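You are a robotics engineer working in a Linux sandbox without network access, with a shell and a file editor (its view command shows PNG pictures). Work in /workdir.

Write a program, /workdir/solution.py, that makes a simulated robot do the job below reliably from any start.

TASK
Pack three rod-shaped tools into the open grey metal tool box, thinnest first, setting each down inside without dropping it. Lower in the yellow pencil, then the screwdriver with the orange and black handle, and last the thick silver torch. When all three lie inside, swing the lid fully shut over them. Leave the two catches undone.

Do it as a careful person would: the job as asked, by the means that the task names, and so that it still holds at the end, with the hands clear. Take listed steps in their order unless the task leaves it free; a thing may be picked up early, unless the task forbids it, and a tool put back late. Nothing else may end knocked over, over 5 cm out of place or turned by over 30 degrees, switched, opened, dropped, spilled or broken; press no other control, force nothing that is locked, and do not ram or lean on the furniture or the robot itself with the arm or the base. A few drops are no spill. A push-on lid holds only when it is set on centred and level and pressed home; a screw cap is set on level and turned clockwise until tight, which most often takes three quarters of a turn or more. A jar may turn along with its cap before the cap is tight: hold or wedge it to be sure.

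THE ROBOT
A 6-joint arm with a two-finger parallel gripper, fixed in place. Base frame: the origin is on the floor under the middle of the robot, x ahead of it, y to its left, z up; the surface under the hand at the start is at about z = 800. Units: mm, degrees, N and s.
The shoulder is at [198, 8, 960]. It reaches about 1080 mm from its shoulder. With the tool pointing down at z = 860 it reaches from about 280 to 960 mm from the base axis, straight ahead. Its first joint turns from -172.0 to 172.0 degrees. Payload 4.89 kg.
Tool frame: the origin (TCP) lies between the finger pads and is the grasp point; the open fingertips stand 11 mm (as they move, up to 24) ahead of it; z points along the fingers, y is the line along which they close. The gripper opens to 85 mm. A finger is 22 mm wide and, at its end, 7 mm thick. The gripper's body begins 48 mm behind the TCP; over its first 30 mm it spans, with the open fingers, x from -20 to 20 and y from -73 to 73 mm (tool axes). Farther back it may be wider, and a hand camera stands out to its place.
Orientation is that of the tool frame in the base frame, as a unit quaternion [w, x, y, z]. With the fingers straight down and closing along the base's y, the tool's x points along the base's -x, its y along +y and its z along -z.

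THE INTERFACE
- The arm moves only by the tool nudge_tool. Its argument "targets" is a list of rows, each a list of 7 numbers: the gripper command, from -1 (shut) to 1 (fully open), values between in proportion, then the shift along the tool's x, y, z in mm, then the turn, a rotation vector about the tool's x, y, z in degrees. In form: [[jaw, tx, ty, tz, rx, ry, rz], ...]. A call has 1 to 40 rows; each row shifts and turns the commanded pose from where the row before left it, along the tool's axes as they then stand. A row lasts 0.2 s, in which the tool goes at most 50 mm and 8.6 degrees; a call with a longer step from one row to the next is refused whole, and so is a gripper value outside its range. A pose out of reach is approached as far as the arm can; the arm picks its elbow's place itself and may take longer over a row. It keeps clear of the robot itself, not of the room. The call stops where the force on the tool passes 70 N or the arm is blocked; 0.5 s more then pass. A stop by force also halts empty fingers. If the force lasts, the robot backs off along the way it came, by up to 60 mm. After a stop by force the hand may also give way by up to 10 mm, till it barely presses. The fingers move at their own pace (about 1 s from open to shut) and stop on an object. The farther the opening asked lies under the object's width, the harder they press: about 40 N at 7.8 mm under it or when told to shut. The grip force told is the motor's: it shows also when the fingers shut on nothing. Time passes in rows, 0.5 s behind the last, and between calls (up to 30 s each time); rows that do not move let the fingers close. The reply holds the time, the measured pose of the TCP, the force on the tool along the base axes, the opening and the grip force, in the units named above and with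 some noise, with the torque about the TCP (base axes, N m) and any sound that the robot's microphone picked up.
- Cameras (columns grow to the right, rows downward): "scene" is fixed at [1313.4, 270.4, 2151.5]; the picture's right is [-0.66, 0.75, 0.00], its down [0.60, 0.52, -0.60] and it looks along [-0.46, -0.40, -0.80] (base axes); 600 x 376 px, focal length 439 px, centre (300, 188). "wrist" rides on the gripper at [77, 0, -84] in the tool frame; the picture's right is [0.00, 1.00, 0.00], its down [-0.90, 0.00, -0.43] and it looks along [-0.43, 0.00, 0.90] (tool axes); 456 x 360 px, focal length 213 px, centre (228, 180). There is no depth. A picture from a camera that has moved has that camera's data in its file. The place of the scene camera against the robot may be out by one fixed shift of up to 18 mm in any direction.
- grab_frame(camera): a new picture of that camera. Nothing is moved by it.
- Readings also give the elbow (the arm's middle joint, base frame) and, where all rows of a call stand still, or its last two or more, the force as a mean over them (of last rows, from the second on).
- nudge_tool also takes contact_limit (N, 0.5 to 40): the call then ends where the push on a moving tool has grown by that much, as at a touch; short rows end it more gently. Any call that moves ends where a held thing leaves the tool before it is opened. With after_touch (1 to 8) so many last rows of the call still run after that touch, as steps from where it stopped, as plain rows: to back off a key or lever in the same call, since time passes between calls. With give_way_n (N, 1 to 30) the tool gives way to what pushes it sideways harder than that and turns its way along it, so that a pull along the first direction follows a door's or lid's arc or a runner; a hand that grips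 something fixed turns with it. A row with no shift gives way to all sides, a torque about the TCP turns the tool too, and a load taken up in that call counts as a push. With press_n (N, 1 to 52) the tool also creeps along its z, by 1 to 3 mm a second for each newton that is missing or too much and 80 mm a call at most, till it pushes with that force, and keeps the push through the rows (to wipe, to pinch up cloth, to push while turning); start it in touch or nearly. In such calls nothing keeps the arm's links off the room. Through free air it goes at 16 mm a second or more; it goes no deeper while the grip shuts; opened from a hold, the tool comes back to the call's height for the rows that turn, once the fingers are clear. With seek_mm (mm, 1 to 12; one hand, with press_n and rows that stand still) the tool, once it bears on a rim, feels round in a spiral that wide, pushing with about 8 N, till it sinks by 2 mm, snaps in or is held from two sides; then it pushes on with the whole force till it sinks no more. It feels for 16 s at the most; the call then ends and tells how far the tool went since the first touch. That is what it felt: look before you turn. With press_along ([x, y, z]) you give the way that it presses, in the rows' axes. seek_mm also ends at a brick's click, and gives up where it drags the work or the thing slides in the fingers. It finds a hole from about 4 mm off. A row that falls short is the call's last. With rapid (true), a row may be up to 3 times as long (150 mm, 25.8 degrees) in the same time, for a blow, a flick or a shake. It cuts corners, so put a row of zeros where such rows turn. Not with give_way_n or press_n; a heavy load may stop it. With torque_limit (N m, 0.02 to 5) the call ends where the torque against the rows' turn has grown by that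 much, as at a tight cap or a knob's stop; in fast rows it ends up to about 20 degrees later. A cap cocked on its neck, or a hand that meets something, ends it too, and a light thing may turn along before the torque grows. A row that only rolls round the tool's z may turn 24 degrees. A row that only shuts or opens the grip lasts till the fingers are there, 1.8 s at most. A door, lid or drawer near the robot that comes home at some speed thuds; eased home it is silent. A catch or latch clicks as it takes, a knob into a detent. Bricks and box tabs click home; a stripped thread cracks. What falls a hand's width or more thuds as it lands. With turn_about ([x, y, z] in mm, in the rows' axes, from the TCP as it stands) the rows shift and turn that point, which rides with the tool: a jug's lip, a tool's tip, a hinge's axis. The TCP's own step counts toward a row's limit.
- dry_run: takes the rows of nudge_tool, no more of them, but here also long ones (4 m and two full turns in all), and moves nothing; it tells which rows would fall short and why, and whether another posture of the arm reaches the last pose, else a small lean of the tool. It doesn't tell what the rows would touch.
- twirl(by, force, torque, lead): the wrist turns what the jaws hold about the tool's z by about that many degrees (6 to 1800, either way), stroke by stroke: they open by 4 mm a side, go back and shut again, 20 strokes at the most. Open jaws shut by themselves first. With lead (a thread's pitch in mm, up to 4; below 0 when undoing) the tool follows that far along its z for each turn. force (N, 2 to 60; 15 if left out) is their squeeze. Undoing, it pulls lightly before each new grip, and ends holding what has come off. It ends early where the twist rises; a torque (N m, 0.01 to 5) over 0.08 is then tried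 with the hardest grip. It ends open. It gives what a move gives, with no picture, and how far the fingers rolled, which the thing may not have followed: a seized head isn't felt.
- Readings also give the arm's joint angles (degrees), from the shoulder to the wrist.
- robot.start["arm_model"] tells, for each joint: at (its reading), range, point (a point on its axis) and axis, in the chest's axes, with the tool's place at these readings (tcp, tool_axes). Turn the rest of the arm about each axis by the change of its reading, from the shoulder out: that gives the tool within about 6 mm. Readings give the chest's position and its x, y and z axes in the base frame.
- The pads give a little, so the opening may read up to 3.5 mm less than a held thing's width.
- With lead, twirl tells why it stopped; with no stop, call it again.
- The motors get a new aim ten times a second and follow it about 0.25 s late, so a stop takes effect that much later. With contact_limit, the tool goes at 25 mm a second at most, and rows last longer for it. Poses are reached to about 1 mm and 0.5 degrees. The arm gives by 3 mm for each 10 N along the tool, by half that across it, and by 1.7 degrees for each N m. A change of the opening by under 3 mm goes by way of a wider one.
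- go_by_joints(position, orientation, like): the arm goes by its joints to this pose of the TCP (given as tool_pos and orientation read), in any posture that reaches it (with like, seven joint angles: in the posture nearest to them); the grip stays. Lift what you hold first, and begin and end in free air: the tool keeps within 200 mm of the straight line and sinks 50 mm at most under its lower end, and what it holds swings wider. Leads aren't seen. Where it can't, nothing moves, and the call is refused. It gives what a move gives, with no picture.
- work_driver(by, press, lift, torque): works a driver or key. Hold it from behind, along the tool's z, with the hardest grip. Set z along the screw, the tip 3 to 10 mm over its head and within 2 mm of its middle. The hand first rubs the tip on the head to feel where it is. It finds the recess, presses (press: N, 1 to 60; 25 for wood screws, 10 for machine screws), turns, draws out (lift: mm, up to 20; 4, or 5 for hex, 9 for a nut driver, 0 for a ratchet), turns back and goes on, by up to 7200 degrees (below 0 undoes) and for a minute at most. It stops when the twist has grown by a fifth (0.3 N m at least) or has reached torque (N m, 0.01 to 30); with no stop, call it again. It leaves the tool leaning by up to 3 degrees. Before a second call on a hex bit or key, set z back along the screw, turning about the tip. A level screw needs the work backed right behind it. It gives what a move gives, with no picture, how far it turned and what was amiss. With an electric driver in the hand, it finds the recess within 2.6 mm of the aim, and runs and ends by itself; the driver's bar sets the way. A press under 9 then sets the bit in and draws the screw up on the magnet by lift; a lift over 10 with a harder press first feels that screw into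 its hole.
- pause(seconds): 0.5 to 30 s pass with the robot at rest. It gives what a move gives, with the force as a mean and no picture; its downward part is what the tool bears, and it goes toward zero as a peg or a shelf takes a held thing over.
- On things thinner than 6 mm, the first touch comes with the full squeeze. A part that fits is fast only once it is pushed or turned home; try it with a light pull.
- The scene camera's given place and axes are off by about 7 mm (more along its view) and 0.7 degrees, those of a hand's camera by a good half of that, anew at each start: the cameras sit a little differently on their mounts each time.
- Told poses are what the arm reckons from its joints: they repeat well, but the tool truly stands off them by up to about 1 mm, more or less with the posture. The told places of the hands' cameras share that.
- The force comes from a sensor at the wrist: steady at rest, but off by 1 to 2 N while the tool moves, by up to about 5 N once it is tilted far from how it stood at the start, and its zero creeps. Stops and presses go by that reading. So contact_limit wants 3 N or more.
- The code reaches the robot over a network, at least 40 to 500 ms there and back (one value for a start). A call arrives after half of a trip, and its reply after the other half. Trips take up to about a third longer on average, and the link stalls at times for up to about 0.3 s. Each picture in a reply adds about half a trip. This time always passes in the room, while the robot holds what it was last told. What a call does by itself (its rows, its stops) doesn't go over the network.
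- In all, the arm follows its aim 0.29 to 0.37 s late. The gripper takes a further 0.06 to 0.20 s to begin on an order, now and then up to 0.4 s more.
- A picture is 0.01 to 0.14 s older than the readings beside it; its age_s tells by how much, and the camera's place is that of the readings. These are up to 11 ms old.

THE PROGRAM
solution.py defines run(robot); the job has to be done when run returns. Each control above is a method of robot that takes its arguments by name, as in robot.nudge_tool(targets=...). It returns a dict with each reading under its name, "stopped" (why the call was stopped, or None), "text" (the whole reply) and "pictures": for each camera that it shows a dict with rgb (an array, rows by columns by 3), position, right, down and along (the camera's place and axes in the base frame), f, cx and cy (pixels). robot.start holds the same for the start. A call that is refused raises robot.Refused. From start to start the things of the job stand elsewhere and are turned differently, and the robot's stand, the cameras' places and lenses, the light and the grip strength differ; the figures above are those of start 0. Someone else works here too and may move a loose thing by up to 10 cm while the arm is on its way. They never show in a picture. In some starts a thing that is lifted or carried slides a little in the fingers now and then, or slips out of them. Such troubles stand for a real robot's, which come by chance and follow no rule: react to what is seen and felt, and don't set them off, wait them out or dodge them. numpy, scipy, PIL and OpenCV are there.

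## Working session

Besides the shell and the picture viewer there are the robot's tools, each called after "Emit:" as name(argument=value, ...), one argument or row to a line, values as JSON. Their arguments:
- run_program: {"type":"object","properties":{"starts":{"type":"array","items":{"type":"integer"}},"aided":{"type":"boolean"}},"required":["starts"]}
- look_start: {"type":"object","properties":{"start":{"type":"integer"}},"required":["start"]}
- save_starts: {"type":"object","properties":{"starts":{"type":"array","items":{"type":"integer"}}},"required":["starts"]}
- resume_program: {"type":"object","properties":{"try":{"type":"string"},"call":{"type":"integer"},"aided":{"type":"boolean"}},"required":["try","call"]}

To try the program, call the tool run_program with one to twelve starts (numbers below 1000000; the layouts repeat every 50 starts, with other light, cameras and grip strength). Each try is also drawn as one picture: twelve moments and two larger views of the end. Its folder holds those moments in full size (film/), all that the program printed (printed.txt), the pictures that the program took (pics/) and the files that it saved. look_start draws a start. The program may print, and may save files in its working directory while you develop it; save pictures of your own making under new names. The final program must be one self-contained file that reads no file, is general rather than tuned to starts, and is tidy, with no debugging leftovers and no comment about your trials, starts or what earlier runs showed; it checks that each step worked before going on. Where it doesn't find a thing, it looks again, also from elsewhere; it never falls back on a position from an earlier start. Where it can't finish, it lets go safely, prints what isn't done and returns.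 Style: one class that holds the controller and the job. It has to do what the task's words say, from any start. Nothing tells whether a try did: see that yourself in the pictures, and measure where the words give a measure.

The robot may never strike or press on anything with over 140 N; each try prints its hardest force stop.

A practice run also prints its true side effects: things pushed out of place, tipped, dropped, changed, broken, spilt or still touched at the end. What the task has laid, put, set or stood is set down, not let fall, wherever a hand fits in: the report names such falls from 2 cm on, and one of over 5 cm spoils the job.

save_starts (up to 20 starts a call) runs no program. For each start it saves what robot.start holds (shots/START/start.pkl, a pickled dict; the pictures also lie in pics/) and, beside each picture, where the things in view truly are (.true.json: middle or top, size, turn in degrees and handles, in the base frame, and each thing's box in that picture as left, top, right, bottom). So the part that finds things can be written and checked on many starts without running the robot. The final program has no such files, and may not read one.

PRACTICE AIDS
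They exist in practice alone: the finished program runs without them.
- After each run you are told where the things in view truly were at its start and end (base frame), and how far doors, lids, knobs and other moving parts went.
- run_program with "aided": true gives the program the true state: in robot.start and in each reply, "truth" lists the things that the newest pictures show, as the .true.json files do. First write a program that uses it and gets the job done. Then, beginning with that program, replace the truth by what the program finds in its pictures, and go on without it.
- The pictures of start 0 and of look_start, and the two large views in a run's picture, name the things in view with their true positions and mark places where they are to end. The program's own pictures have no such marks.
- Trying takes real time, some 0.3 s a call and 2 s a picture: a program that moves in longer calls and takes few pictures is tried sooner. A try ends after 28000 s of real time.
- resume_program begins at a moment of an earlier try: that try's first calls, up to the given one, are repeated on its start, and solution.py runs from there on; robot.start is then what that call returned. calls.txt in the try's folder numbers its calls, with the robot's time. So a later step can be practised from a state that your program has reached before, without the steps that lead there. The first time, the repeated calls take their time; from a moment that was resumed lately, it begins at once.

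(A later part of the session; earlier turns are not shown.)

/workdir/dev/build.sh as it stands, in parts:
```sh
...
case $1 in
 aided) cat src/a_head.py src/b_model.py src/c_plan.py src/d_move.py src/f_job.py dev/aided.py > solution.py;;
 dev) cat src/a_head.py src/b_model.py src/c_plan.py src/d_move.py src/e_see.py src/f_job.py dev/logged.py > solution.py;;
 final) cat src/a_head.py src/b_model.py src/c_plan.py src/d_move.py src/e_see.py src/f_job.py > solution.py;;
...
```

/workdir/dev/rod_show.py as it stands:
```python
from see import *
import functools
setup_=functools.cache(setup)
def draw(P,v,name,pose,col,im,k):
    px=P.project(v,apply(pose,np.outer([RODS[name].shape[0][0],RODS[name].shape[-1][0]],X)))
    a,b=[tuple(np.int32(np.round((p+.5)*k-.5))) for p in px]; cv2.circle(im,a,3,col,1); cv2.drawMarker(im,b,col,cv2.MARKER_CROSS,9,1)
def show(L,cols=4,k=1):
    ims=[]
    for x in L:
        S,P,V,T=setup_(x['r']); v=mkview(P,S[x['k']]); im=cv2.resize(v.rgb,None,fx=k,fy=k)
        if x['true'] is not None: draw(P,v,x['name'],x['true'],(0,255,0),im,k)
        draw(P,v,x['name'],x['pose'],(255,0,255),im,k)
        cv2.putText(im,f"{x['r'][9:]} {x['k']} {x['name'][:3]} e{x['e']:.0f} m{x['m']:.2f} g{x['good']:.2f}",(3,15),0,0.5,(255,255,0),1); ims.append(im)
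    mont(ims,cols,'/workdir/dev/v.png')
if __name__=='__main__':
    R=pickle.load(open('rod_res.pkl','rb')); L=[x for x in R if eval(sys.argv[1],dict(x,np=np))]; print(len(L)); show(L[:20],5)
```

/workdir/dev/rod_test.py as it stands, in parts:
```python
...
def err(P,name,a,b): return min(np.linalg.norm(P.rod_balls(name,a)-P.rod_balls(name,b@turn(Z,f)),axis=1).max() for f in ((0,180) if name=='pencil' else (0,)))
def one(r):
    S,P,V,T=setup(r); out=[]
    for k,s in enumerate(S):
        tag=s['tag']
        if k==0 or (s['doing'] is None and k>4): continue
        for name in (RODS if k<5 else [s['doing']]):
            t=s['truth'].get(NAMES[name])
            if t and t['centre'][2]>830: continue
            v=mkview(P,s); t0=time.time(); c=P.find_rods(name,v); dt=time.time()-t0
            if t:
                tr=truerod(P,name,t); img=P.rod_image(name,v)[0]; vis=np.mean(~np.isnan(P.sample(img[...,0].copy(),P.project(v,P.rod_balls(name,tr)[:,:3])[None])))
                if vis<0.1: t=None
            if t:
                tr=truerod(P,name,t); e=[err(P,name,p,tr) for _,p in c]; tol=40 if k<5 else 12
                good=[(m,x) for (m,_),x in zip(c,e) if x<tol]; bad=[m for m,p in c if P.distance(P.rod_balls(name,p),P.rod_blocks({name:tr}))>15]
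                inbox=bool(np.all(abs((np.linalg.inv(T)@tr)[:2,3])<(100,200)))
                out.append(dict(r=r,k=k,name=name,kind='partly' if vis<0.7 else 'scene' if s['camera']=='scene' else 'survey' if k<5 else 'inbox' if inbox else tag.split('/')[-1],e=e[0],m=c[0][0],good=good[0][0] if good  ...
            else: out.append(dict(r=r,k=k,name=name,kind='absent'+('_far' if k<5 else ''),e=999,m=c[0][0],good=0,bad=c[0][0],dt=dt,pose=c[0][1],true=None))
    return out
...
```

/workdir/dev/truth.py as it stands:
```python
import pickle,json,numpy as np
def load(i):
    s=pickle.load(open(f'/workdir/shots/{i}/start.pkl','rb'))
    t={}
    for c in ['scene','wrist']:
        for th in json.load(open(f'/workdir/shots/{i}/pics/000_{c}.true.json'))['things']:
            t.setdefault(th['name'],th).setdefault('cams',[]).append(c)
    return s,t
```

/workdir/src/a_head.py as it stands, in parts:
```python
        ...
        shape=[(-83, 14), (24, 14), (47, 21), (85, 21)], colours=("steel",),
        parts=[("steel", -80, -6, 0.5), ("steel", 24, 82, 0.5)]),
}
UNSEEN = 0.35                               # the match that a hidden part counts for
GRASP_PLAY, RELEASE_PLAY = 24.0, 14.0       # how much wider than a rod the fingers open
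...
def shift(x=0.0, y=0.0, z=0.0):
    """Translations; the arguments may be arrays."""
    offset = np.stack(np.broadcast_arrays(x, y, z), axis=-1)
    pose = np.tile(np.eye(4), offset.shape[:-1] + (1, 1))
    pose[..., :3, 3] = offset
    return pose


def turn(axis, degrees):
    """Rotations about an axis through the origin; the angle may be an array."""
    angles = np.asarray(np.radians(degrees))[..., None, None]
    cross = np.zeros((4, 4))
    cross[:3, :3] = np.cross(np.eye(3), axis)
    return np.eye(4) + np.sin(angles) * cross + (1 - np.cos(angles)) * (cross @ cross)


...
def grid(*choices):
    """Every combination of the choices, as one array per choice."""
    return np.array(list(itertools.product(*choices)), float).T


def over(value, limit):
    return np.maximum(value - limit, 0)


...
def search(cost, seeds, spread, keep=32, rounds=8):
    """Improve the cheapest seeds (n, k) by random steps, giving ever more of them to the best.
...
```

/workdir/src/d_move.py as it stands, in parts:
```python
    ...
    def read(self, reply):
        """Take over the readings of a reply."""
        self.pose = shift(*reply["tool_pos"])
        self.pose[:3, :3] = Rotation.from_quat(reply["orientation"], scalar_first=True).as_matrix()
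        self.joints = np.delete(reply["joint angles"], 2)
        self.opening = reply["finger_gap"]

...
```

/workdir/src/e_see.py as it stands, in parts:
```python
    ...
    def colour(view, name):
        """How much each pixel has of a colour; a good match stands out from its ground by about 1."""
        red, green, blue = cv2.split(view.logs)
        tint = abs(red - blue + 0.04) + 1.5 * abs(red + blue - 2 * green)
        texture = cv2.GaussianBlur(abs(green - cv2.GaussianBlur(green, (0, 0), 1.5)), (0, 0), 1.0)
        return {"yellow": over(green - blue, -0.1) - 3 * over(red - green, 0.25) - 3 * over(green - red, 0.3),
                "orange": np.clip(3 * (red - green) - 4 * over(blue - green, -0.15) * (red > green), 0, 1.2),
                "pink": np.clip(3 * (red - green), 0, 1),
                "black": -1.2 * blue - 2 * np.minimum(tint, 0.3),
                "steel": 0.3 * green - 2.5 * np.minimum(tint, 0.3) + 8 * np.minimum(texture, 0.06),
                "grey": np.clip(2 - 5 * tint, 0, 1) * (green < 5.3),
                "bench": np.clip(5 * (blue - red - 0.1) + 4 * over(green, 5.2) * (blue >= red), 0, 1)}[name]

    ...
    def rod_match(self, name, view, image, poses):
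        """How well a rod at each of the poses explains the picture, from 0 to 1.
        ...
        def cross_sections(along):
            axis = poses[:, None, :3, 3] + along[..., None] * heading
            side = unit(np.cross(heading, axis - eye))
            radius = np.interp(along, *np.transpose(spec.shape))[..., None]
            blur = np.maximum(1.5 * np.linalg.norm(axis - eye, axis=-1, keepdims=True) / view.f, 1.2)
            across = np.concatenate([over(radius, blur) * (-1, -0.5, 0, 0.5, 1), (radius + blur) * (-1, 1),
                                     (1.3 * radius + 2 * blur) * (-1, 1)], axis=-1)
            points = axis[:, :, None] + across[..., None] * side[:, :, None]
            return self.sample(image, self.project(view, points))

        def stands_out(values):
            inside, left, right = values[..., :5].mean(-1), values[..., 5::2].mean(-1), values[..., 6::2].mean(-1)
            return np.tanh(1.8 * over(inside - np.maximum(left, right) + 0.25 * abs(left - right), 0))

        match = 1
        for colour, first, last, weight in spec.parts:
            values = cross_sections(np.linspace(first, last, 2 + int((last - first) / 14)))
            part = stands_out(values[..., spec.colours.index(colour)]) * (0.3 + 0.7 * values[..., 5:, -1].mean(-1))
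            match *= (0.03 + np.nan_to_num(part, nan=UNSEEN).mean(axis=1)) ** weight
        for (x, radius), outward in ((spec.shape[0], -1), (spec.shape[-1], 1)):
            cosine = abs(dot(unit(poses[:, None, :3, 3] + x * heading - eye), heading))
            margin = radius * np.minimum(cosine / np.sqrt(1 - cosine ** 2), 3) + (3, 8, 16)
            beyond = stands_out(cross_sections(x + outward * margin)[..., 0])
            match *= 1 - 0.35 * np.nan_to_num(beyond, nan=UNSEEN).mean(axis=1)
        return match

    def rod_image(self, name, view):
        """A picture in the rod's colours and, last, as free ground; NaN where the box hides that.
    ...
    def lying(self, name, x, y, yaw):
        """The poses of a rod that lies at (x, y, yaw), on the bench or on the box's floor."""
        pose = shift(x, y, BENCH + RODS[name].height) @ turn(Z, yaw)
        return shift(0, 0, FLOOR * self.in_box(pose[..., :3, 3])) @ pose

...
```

View /workdir/dev/v.png

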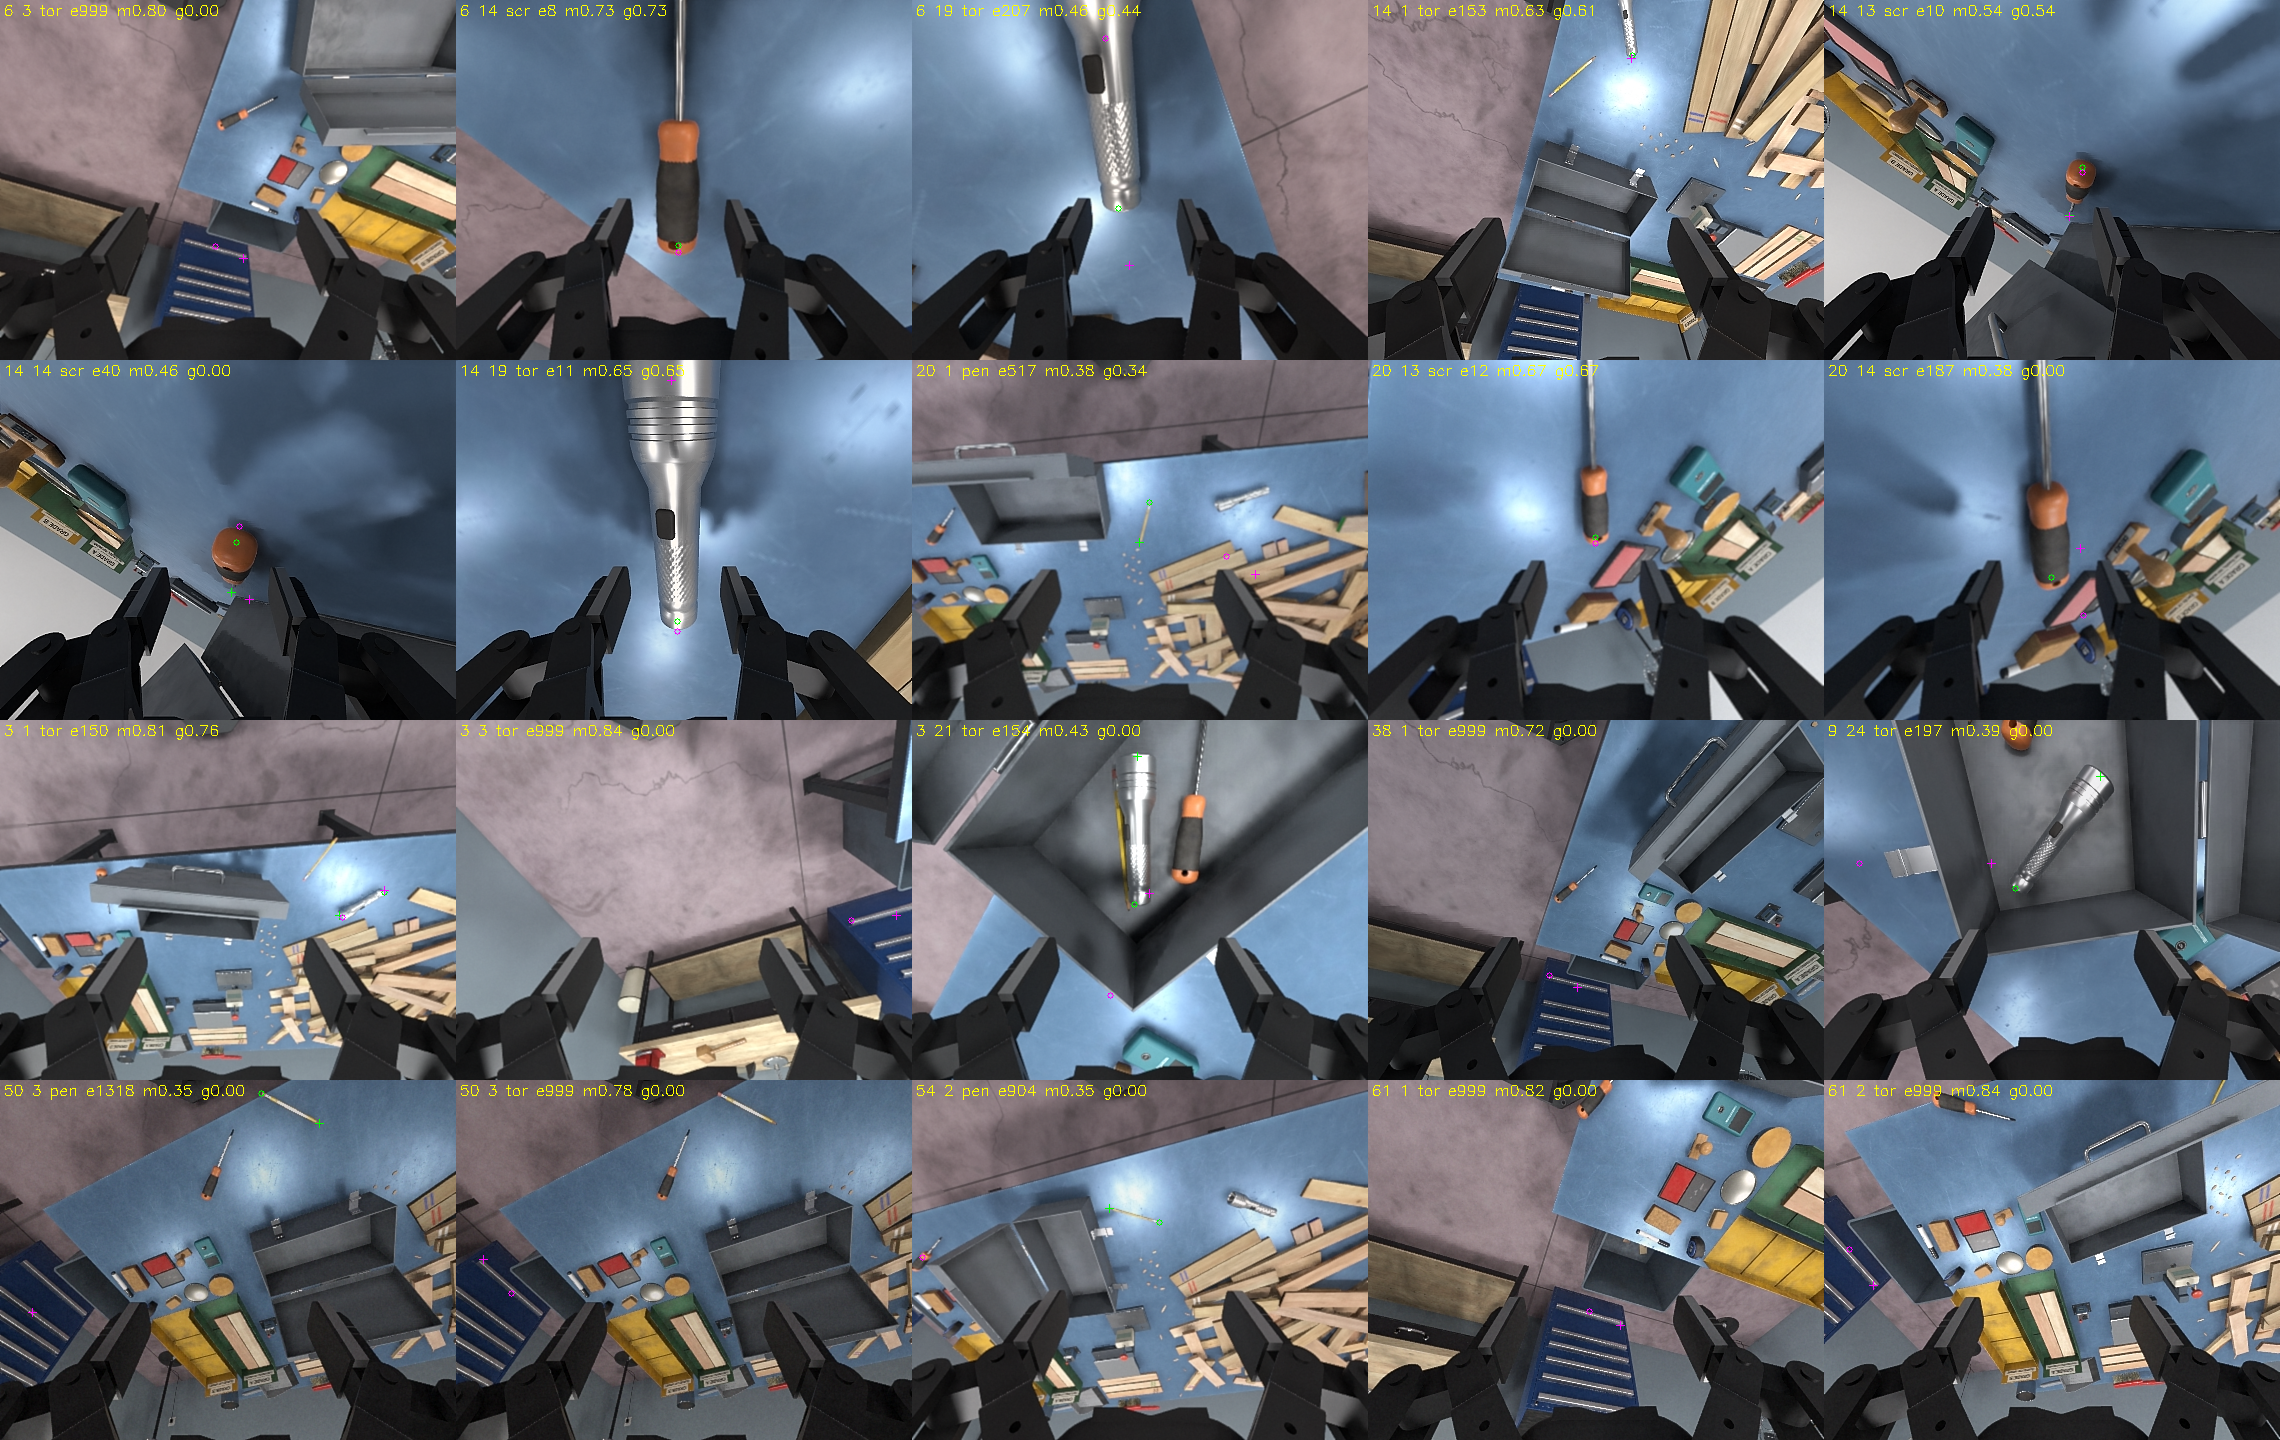

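```bash
cd /workdir; python3 - <<'E'
s=open('src/e_see.py').read()
s=s.replace('''"bench": np.clip(5 * (blue - red - 0.1) + 4 * over(green, 5.2) * (blue >= red), 0, 1)}[name]''','''"bench": (np.clip(5 * (blue - red - 0.1) + 4 * over(green, 5.2) * (blue >= red), 0, 1)
                          * np.clip(4 - 10 * (blue - green), 0, 1))}[name]''')
s=s.replace('''            inside, left, right = values[..., :5].mean(-1), values[..., 5::2].mean(-1), values[..., 6::2].mean(-1)
''','''            inside = 0.7 * values[..., :5].mean(-1) + 0.3 * values[..., :5].max(-1)
            left, right = values[..., 5::2].mean(-1), values[..., 6::2].mean(-1)
''')
s=s.replace('''"steel": 0.3 * green''','''"steel": 0.5 * green''')
s=s.replace("(0.3 + 0.7 * values[..., 5:, -1].mean(-1))","(0.2 + 0.8 * values[..., 5:, -1].mean(-1))")
s+='''
    def follow_rod(self, name, view, pose):
        """The match and the pose of a rod that should lie at about that pose."""
        image, _ = self.rod_image(name, view)
        known = np.r_[pose[:2, 3], np.degrees(np.arctan2(pose[1, 0], pose[0, 0]))]

        def cost(*change):
            match = self.rod_match(name, view, image, self.lying(name, *(known + np.transpose(change)).T))
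            return 0.02 * np.sqrt(1 + np.linalg.norm(change, axis=0)) - match

        seeds = grid(*[np.arange(-24, 25, 4)] * 2, np.arange(-12, 13, 4)).T
        pose = self.lying(name, *(known + search(cost, seeds, (3, 3, 2), keep=12)[0][0]))
        return self.rod_match(name, view, image, pose[None])[0], pose
'''
open('src/e_see.py','w').write(s)
s=open('src/a_head.py').read()
s=s.replace("UNSEEN = 0.35 ","UNSEEN = 0.2  ")
open('src/a_head.py','w').write(s)
s=open('dev/rod_test.py').read()
s=s.replace("                inbox=bool(","""                if k>4:
                    m,p=P.follow_rod(name,v,tr@shift(2,-1.5)@turn(Z,1)); bad2=max(P.follow_rod(name,v,tr@shift(0,d)@turn(Z,d/6))[0] for d in (-65,65))
                    out.append(dict(r=r,k=k,name=name,kind='follow',e=err(P,name,p,tr),m=m,good=m,bad=bad2,dt=0,pose=p,true=tr))
                inbox=bool(""")
open('dev/rod_test.py','w').write(s)
E
cd dev; time OMP_NUM_THREADS=1 python3 rod_test.py
```

```text
pencil absent_far 16 right 0 e [999. 999.] good [0. 0. 0.] bad [0.23 0.25 0.27] dt 0.51
pencil follow 49 right 49 e [1.6 2.8] good [0.42 0.68 0.82] bad [0.09 0.21 0.21] dt 0.0
pencil inbox 6 right 6 e [1.1 1.6] good [0.72 0.81 0.92] bad [0. 0. 0.] dt 0.52
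pencil partly 11 right 6 e [  5.4 290.8] good [0.   0.   0.36] bad [0.   0.21 0.21] dt 0.56
pencil scene 19 right 18 e [ 3.4 11.9] good [0.   0.48 0.59] bad [0.   0.29 0.35] dt 0.59
pencil snap 40 right 40 e [1.5 2.8] good [0.44 0.7  0.81] bad [0. 0. 0.] dt 0.5
pencil survey 33 right 33 e [2.3 4.5] good [0.28 0.34 0.52] bad [0.   0.23 0.31] dt 0.51
screwdriver absent 1 right 0 e [999. 999.] good [0. 0. 0.] bad [0.25 0.25 0.25] dt 0.57
screwdriver absent_far 26 right 0 e [999. 999.] good [0. 0. 0.] bad [0.3  0.38 0.51] dt 0.58
screwdriver follow 35 right 31 e [3.9 8.6] good [0.36 0.69 0.88] bad [0.15 0.3  0.37] dt 0.0
screwdriver inbox 6 right 6 e [3.6 6. ] good [0.67 0.69 0.72] bad [0. 0. 0.] dt 0.57
screwdriver partly 9 right 2 e [  8.8 407.4] good [0.   0.   0.45] bad [0.35 0.39 0.41] dt 0.61
screwdriver scene 15 right 14 e [ 6.  11.4] good [0.4  0.81 0.89] bad [0.   0.39 0.43] dt 0.63
screwdriver snap 29 right 24 e [4.7 9.9] good [0.   0.69 0.9 ] bad [0.   0.38 0.43] dt 0.57
screwdriver survey 26 right 25 e [ 6.1 10.4] good [0.41 0.73 0.86] bad [0.   0.17 0.45] dt 0.55
torch absent_far 23 right 0 e [999. 999.] good [0. 0. 0.] bad [0.48 0.64 0.69] dt 0.48
torch follow 38 right 37 e [3.3 5.3] good [0.44 0.61 0.88] bad [0.2  0.27 0.47] dt 0.0
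torch inbox 5 right 3 e [  4.8 154.6] good [0.52 0.56 0.65] bad [0. 0. 0.] dt 0.5
torch partly 6 right 0 e [ 335.7 1030.6] good [0. 0. 0.] bad [0.61 0.68 0.69] dt 0.5
torch scene 19 right 18 e [ 7.4 20.3] good [0.   0.82 0.87] bad [0.65 0.72 0.77] dt 0.55
torch snap 33 right 31 e [3.5 6.4] good [0.47 0.67 0.9 ] bad [0.   0.   0.48] dt 0.49
torch survey 28 right 27 e [ 8.  14.9] good [0.69 0.82 0.88] bad [0.   0.68 0.7 ] dt 0.5
real	3m1.428s
user	5m44.422s
sys	0m10.634s
```

```bash
cd /workdir/dev; python3 rod_show.py "(kind in ('snap','inbox','follow') and e>10) or (name=='torch' and e>60 and m>0.55) or (kind=='scene' and e>60)"; python3 - <<'E'
import pickle,numpy as np
R=pickle.load(open('rod_res.pkl','rb'))
for n in ('pencil','screwdriver','torch'):
    d=np.array([(np.linalg.inv(x['true'])@x['pose'])[:2,3] for x in R if x['name']==n and x['kind']=='snap' and x['e']<15]); print(n,np.median(d,0).round(1),d.std(0).round(1))
E
```

```text
25
pencil [ 0.4 -0.3] [1.2 0.8]
screwdriver [-4.1 -0.2] [4.2 1.2]
torch [-0.6 -0.4] [2.6 1.5]
```

View /workdir/dev/v.png

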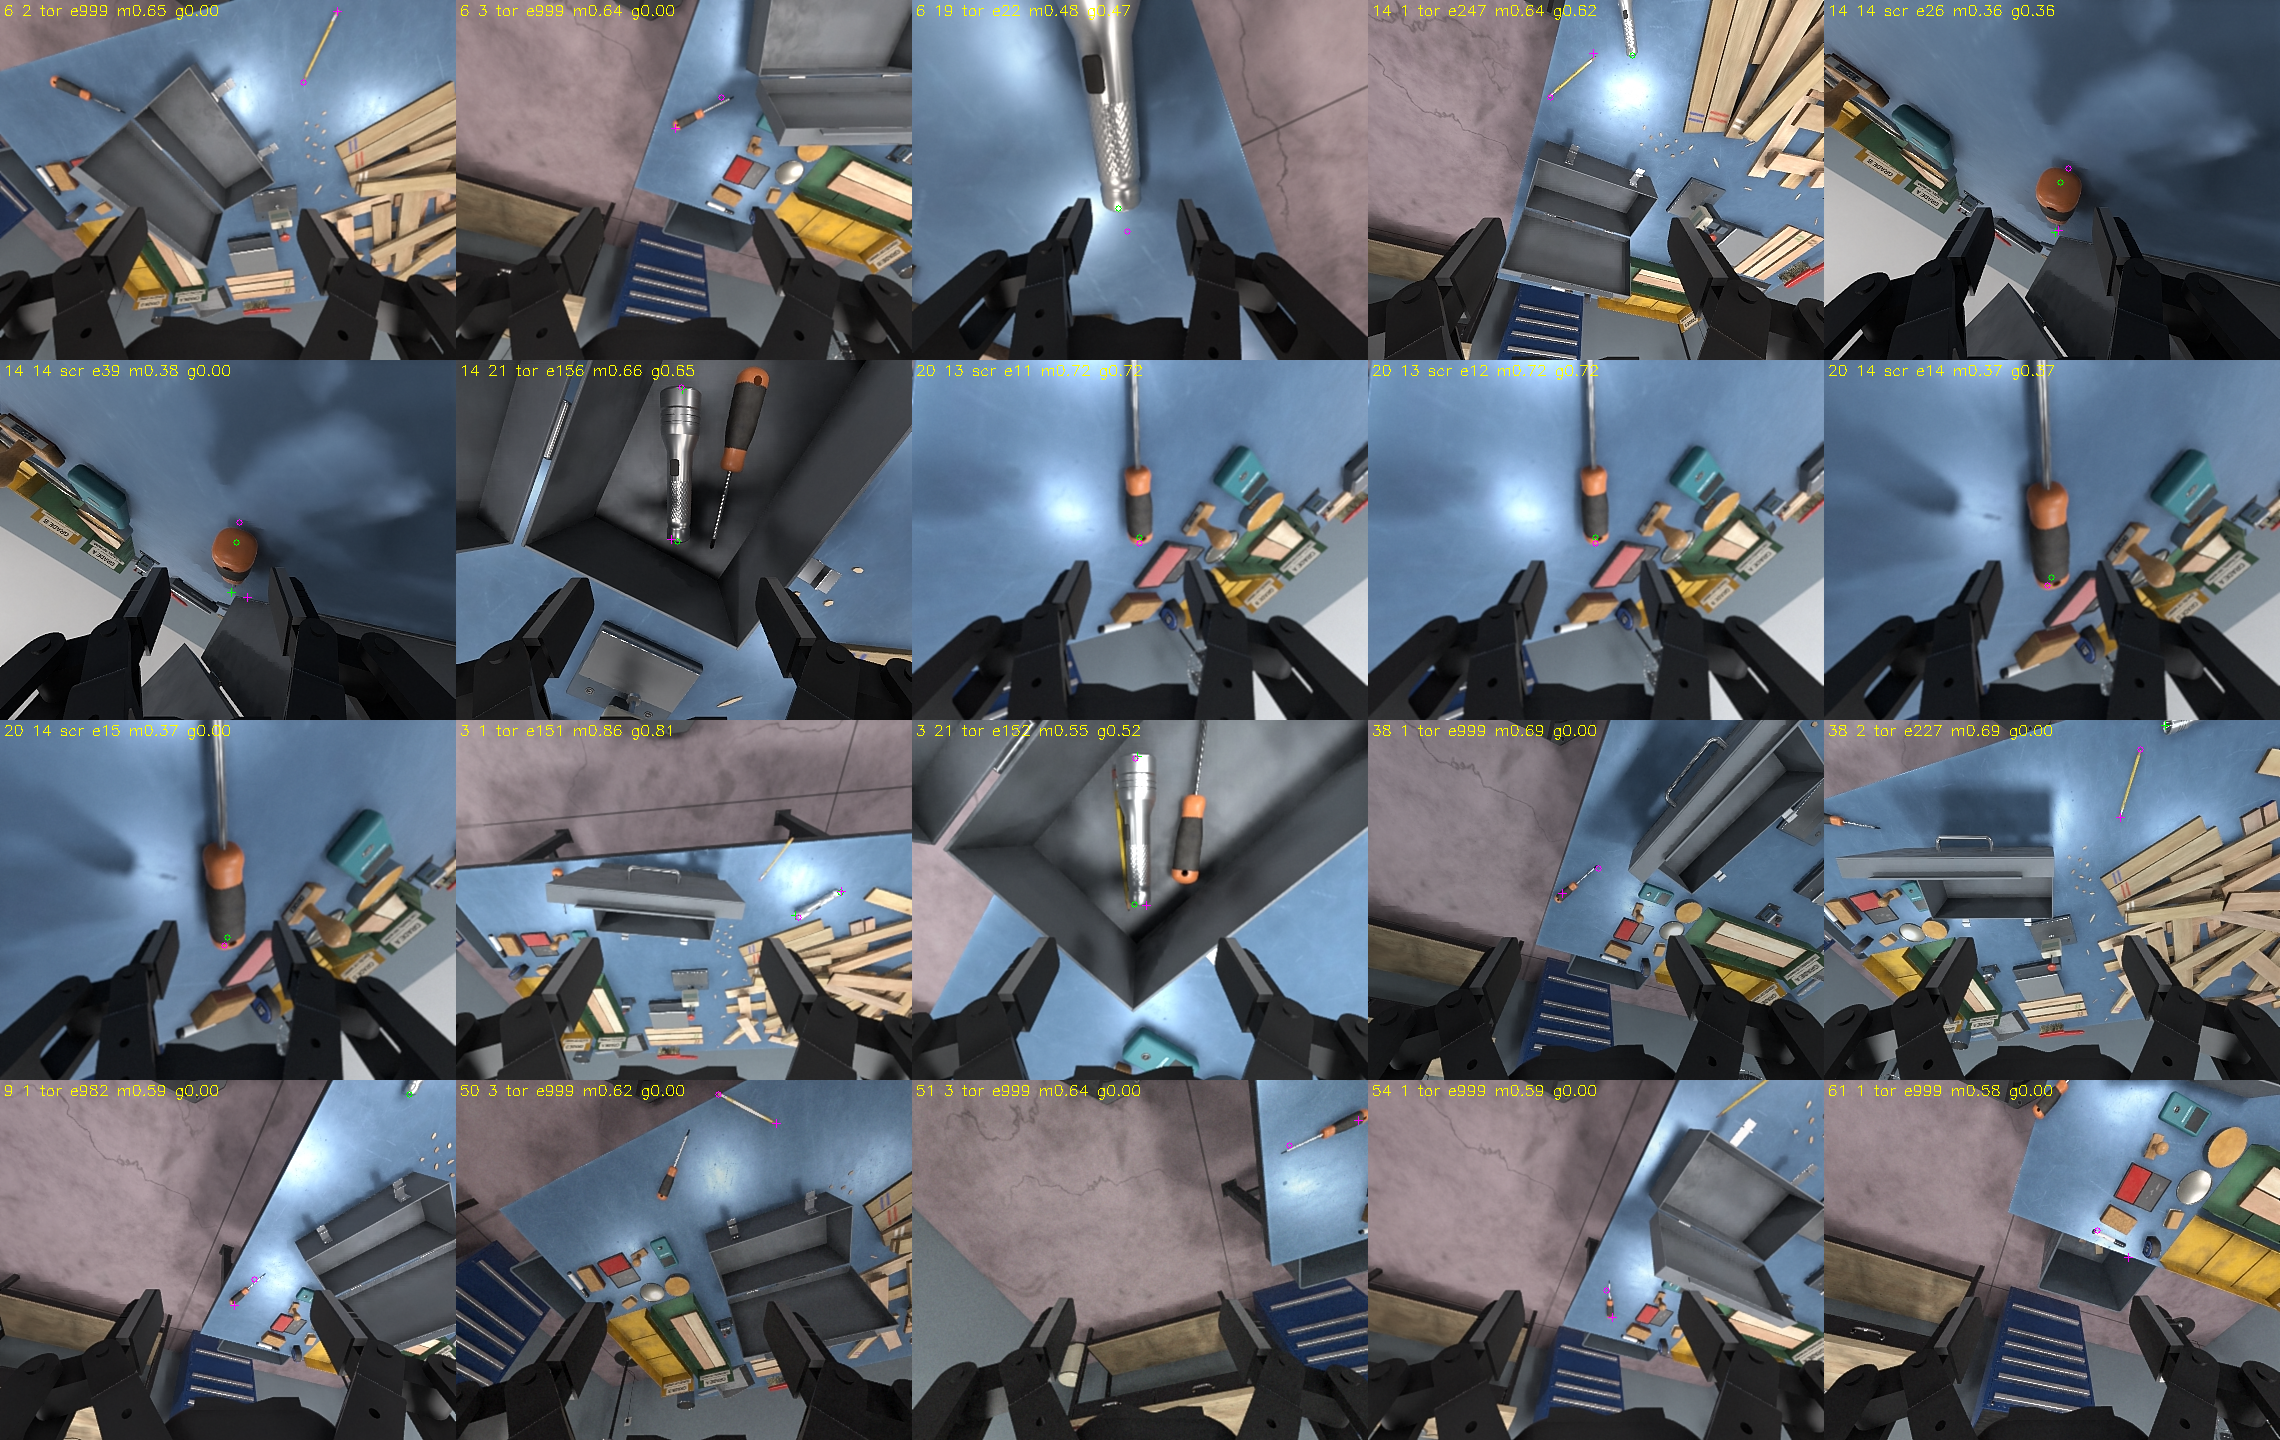

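```bash
cd /workdir; python3 - <<'E'
s=open('src/e_see.py').read()
s=s.replace('''            points = axis[:, :, None] + across[..., None] * side[:, :, None]
''','''            bulge = np.sqrt(over(radius ** 2, across ** 2))
            points = axis[:, :, None] + across[..., None] * side[:, :, None] + bulge[..., None] * np.cross(heading, side)[:, :, None]
''')
s=s.replace('''"steel": 0.5 * green - 2.5 * np.minimum(tint, 0.3) + 8 * np.minimum(texture, 0.06),''','''"steel": 0.5 * green - 2.5 * np.minimum(tint, 0.3) - 4 * over(red - blue, 0.08) + 8 * np.minimum(texture, 0.06),''')
s=s.replace("inside = 0.7 * values[..., :5].mean(-1) + 0.3 * values[..., :5].max(-1)","inside = 0.8 * values[..., :5].mean(-1) + 0.2 * values[..., :5].max(-1)")
open('src/e_see.py','w').write(s)
import numpy as np
h=np.array([1.,0,0]); d=np.array([0,0,-1.]); side=np.cross(h,d); print(np.cross(h,side),'should point to the eye (+z)')
s=open('src/a_head.py').read()
s=s.replace('''parts=[("steel", -80, -6, 0.5), ("steel", 24, 82, 0.5)]''','''parts=[("steel", -80, -6, 0.45), ("steel", 24, 42, 0.15), ("steel", 50, 82, 0.4)]''')
open('src/a_head.py','w').write(s)
E
cd dev; time OMP_NUM_THREADS=1 python3 rod_test.py | grep -v "^pencil"
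```

```text
[ 0. -0.  1.] should point to the eye (+z)
screwdriver absent 1 right 0 e [999. 999.] good [0. 0. 0.] bad [0.26 0.26 0.26] dt 0.77
screwdriver absent_far 26 right 0 e [999. 999.] good [0. 0. 0.] bad [0.32 0.36 0.65] dt 0.73
screwdriver follow 35 right 33 e [2.3 5.9] good [0.36 0.66 0.84] bad [0.13 0.22 0.32] dt 0.0
screwdriver inbox 6 right 6 e [2.7 4.7] good [0.65 0.66 0.69] bad [0. 0. 0.] dt 0.74
screwdriver partly 9 right 2 e [  9.3 405.7] good [0.   0.   0.44] bad [0.36 0.44 0.5 ] dt 0.73
screwdriver scene 15 right 15 e [ 8.2 11.5] good [0.39 0.8  0.9 ] bad [0.31 0.48 0.53] dt 0.79
screwdriver snap 29 right 27 e [2.6 6.5] good [0.   0.67 0.87] bad [0.   0.41 0.51] dt 0.72
screwdriver survey 26 right 26 e [ 8.8 12.5] good [0.44 0.72 0.87] bad [0.   0.55 0.59] dt 0.7
torch absent_far 23 right 0 e [999. 999.] good [0. 0. 0.] bad [0.5  0.56 0.62] dt 0.63
torch follow 38 right 34 e [3.3 6.9] good [0.43 0.57 0.82] bad [0.18 0.28 0.54] dt 0.0
torch inbox 5 right 4 e [ 6.2 93.5] good [0.58 0.59 0.67] bad [0.46 0.6  0.62] dt 0.63
torch partly 6 right 0 e [ 689.6 1204.4] good [0. 0. 0.] bad [0.47 0.51 0.51] dt 0.65
torch scene 19 right 19 e [10.7 19. ] good [0.49 0.83 0.89] bad [0.48 0.51 0.62] dt 0.71
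torch snap 33 right 29 e [3.7 8.2] good [0.36 0.58 0.85] bad [0.   0.   0.23] dt 0.65
torch survey 28 right 27 e [ 9.8 13.8] good [0.69 0.8  0.9 ] bad [0.   0.49 0.52] dt 0.61
real	3m40.346s
user	6m54.888s
sys	0m12.412s
```

```bash
cd /workdir; grep -h -B1 -A1 -E "gap[0-9.]+ [a-zA-Z]" runs/010_start5/log.txt runs/010_start38/log.txt | cut -c1-260 | head -40; cat dev/plan_test.py; grep -h inhand runs/*/log.txt
```

```text
  47.6   nudge#20 rows4 lim10 -> [531.9 371.8 829.1] F[-1.6  0.8  0.4] T[-0.13 -0.1  -0.21] gap32.3  
  49.6   nudge#21 rows1 limNone -> [531.  370.9 831.9] F[-0.6  1.5  1.1] T[-0.18  0.   -0.17] gap0.0 stopped in row 1: the held thing left the tool; the commanded pose is now the measured one 
  51.2   nudge#22 rows1 limNone -> [531.  370.9 831.9] F[-0.7  1.1  0. ] T[-0.12 -0.04 -0.17] gap32.0  
--
 125.4   nudge#41 rows3 lim10 -> [528.5 288.5 825.4] F[-1.7  1.   0. ] T[-0.06 -0.07 -0.32] gap32.3  
 127.1   nudge#42 rows1 limNone -> [527.9 288.7 828.4] F[-1.8  1.1  0.5] T[ 0.02 -0.11 -0.31] gap0.0 stopped in row 1: the held thing left the tool; the commanded pose is now the measured one 
 128.7   nudge#43 rows1 limNone -> [527.8 288.8 828.4] F[-1.8  1.5 -0.4] T[-0.07 -0.09 -0.38] gap32.0  
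--
  56.5 box [ 652. -208.] -194.2 lid 105.0
  65.0   nudge#26 rows16 lim12 -> [ 579.5 -327.6  857. ] F[-0.1 -1.9 -0.4] T[ 0.27 -0.01 -0.06] gap0.0 stopped in row 16: the force on the tool changed by as much as was asked; the commanded pose now lies on the row's line, as far along as the tool got 
  66.0   nudge#27 rows1 limNone -> [ 579.4 -327.5  859. ] F[ 0.  -2.1 -0.2] T[ 0.28  0.01 -0.05] gap0.0  
import sys,time; sys.path.insert(0,'/workdir/dev')
from truth import load
exec(''.join(open(f'/workdir/src/{n}.py').read() for n in ['a_head','b_model','c_plan','d_move']))
def world(i):
    s,t=load(i); P=ToolPacker(SimpleNamespace(start=s)); L=t['tool box lid']; ax=np.array(L['axis']); c=t['tool box']['centre']
    yaw=np.degrees(np.arctan2(ax[1],ax[0]))-90
    P.box=shift(c[0],c[1],800)@turn(Z,yaw); P.lid_angle=105; P.rods={}; P.slots={}
    for n,m in [('pencil','pencil'),('screwdriver','cross screwdriver'),('torch','torch')]:
        P.rods[n]=shift(*t[m]['centre'][:2],800+RODS[n].height)@turn(Z,t[m]['yaw'])
    P.joints=np.delete(s['joint angles'],2)
    return s,t,P
f=lambda z:','.join(str(int(v)) for v in z)
def one(i):
    s,t,P=world(i); out=f'{i:2d}'; t0=time.time()
    P.reserve_slots()
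    for n in RODS:
        P.slots.pop(n,None)
        g=P.plan_pick(n); p=None
        if g:
            P.joints=g.route[-1]; p=P.plan_placing(n,g)
            r1=P.passage((P.rods[n]@P.pinch(n,*g.grip))[None],P.hand(RODS[n].width+24),P.obstacles())
        if p:
            P.rods[n]=P.box@shift(*p.place[:2],3+RODS[n].height)@turn(Z,p.place[2]); P.joints=p.route[-1]
            r2=P.passage(p.pose[None],np.vstack([P.hand(RODS[n].width+14),P.rod_balls(n,np.linalg.inv(p.pose)@p.rod)]),P.obstacles())
            sp=P.distance(P.rod_balls(n,P.rods[n]),P.rod_blocks(but=n))
            out+=f' | {f(g.grip[:3])} r{min(r1,99):.0f}> {f(p.place)} L{p.settle:.0f} r{r2:.0f} s{min(sp,99):.0f}'
        else: out+=' | FAIL'+('p' if g else 'g')
    return out+f' {time.time()-t0:.0f}s'
if __name__=='__main__':
    from multiprocessing import Pool
    for o in Pool(2).imap(one,map(int,sys.argv[1:]) if len(sys.argv)>1 else range(50)): print(o,flush=True)
  47.8 inhand err [ 0.1  0.8 -0.2] tilt 11 ex 0
 104.7 inhand err [ 0.3 -0.6  0.3] tilt 0 ex -0
 175.0 inhand err [ 0.8 -0.9 -3.4] tilt 1 ex -0
  52.3 inhand err [-0.5  0.5  0.2] tilt 10 ex -0
 124.0 inhand err [13.6 -5.9 11.8] tilt 9 ex -1
 176.6 inhand err [-0.4 -0.6 -2.9] tilt 0 ex 0
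  45.7 inhand err [-0.   0.4  0.9] tilt 29 ex -2
  98.4 inhand err [1.3 0.5 1.8] tilt 59 ex -2
 100.2 inhand err [ 1.5 -0.2  1. ] tilt 59 ex -3
 147.9 inhand err [ 1.3  0.7 -2.7] tilt 26 ex -9
  55.7 inhand err [-0.6 -0.4 -0.2] tilt 7 ex 0
 107.4 inhand err [ 0.6 -1.  -0.1] tilt 17 ex 0
 163.3 inhand err [ 0.2 -1.7 -3.2] tilt 27 ex 0
  56.5 inhand err [ 1.3 -0.8 -0.9] tilt 23 ex 11
 106.5 inhand err [-0.1  0.5 -0. ] tilt 56 ex -3
 108.3 inhand err [-0.6  0.6 -0.1] tilt 54 ex -3
 157.5 inhand err [ 0.8  1.  -2.5] tilt 8 ex -5
  76.1 inhand err [0.6 0.3 0.1] tilt 2 ex 0
 135.8 inhand err [ 0.5 -0.8 -0.7] tilt 1 ex 0
 188.9 inhand err [-0.4 -0.4 -3. ] tilt 0 ex -0
```

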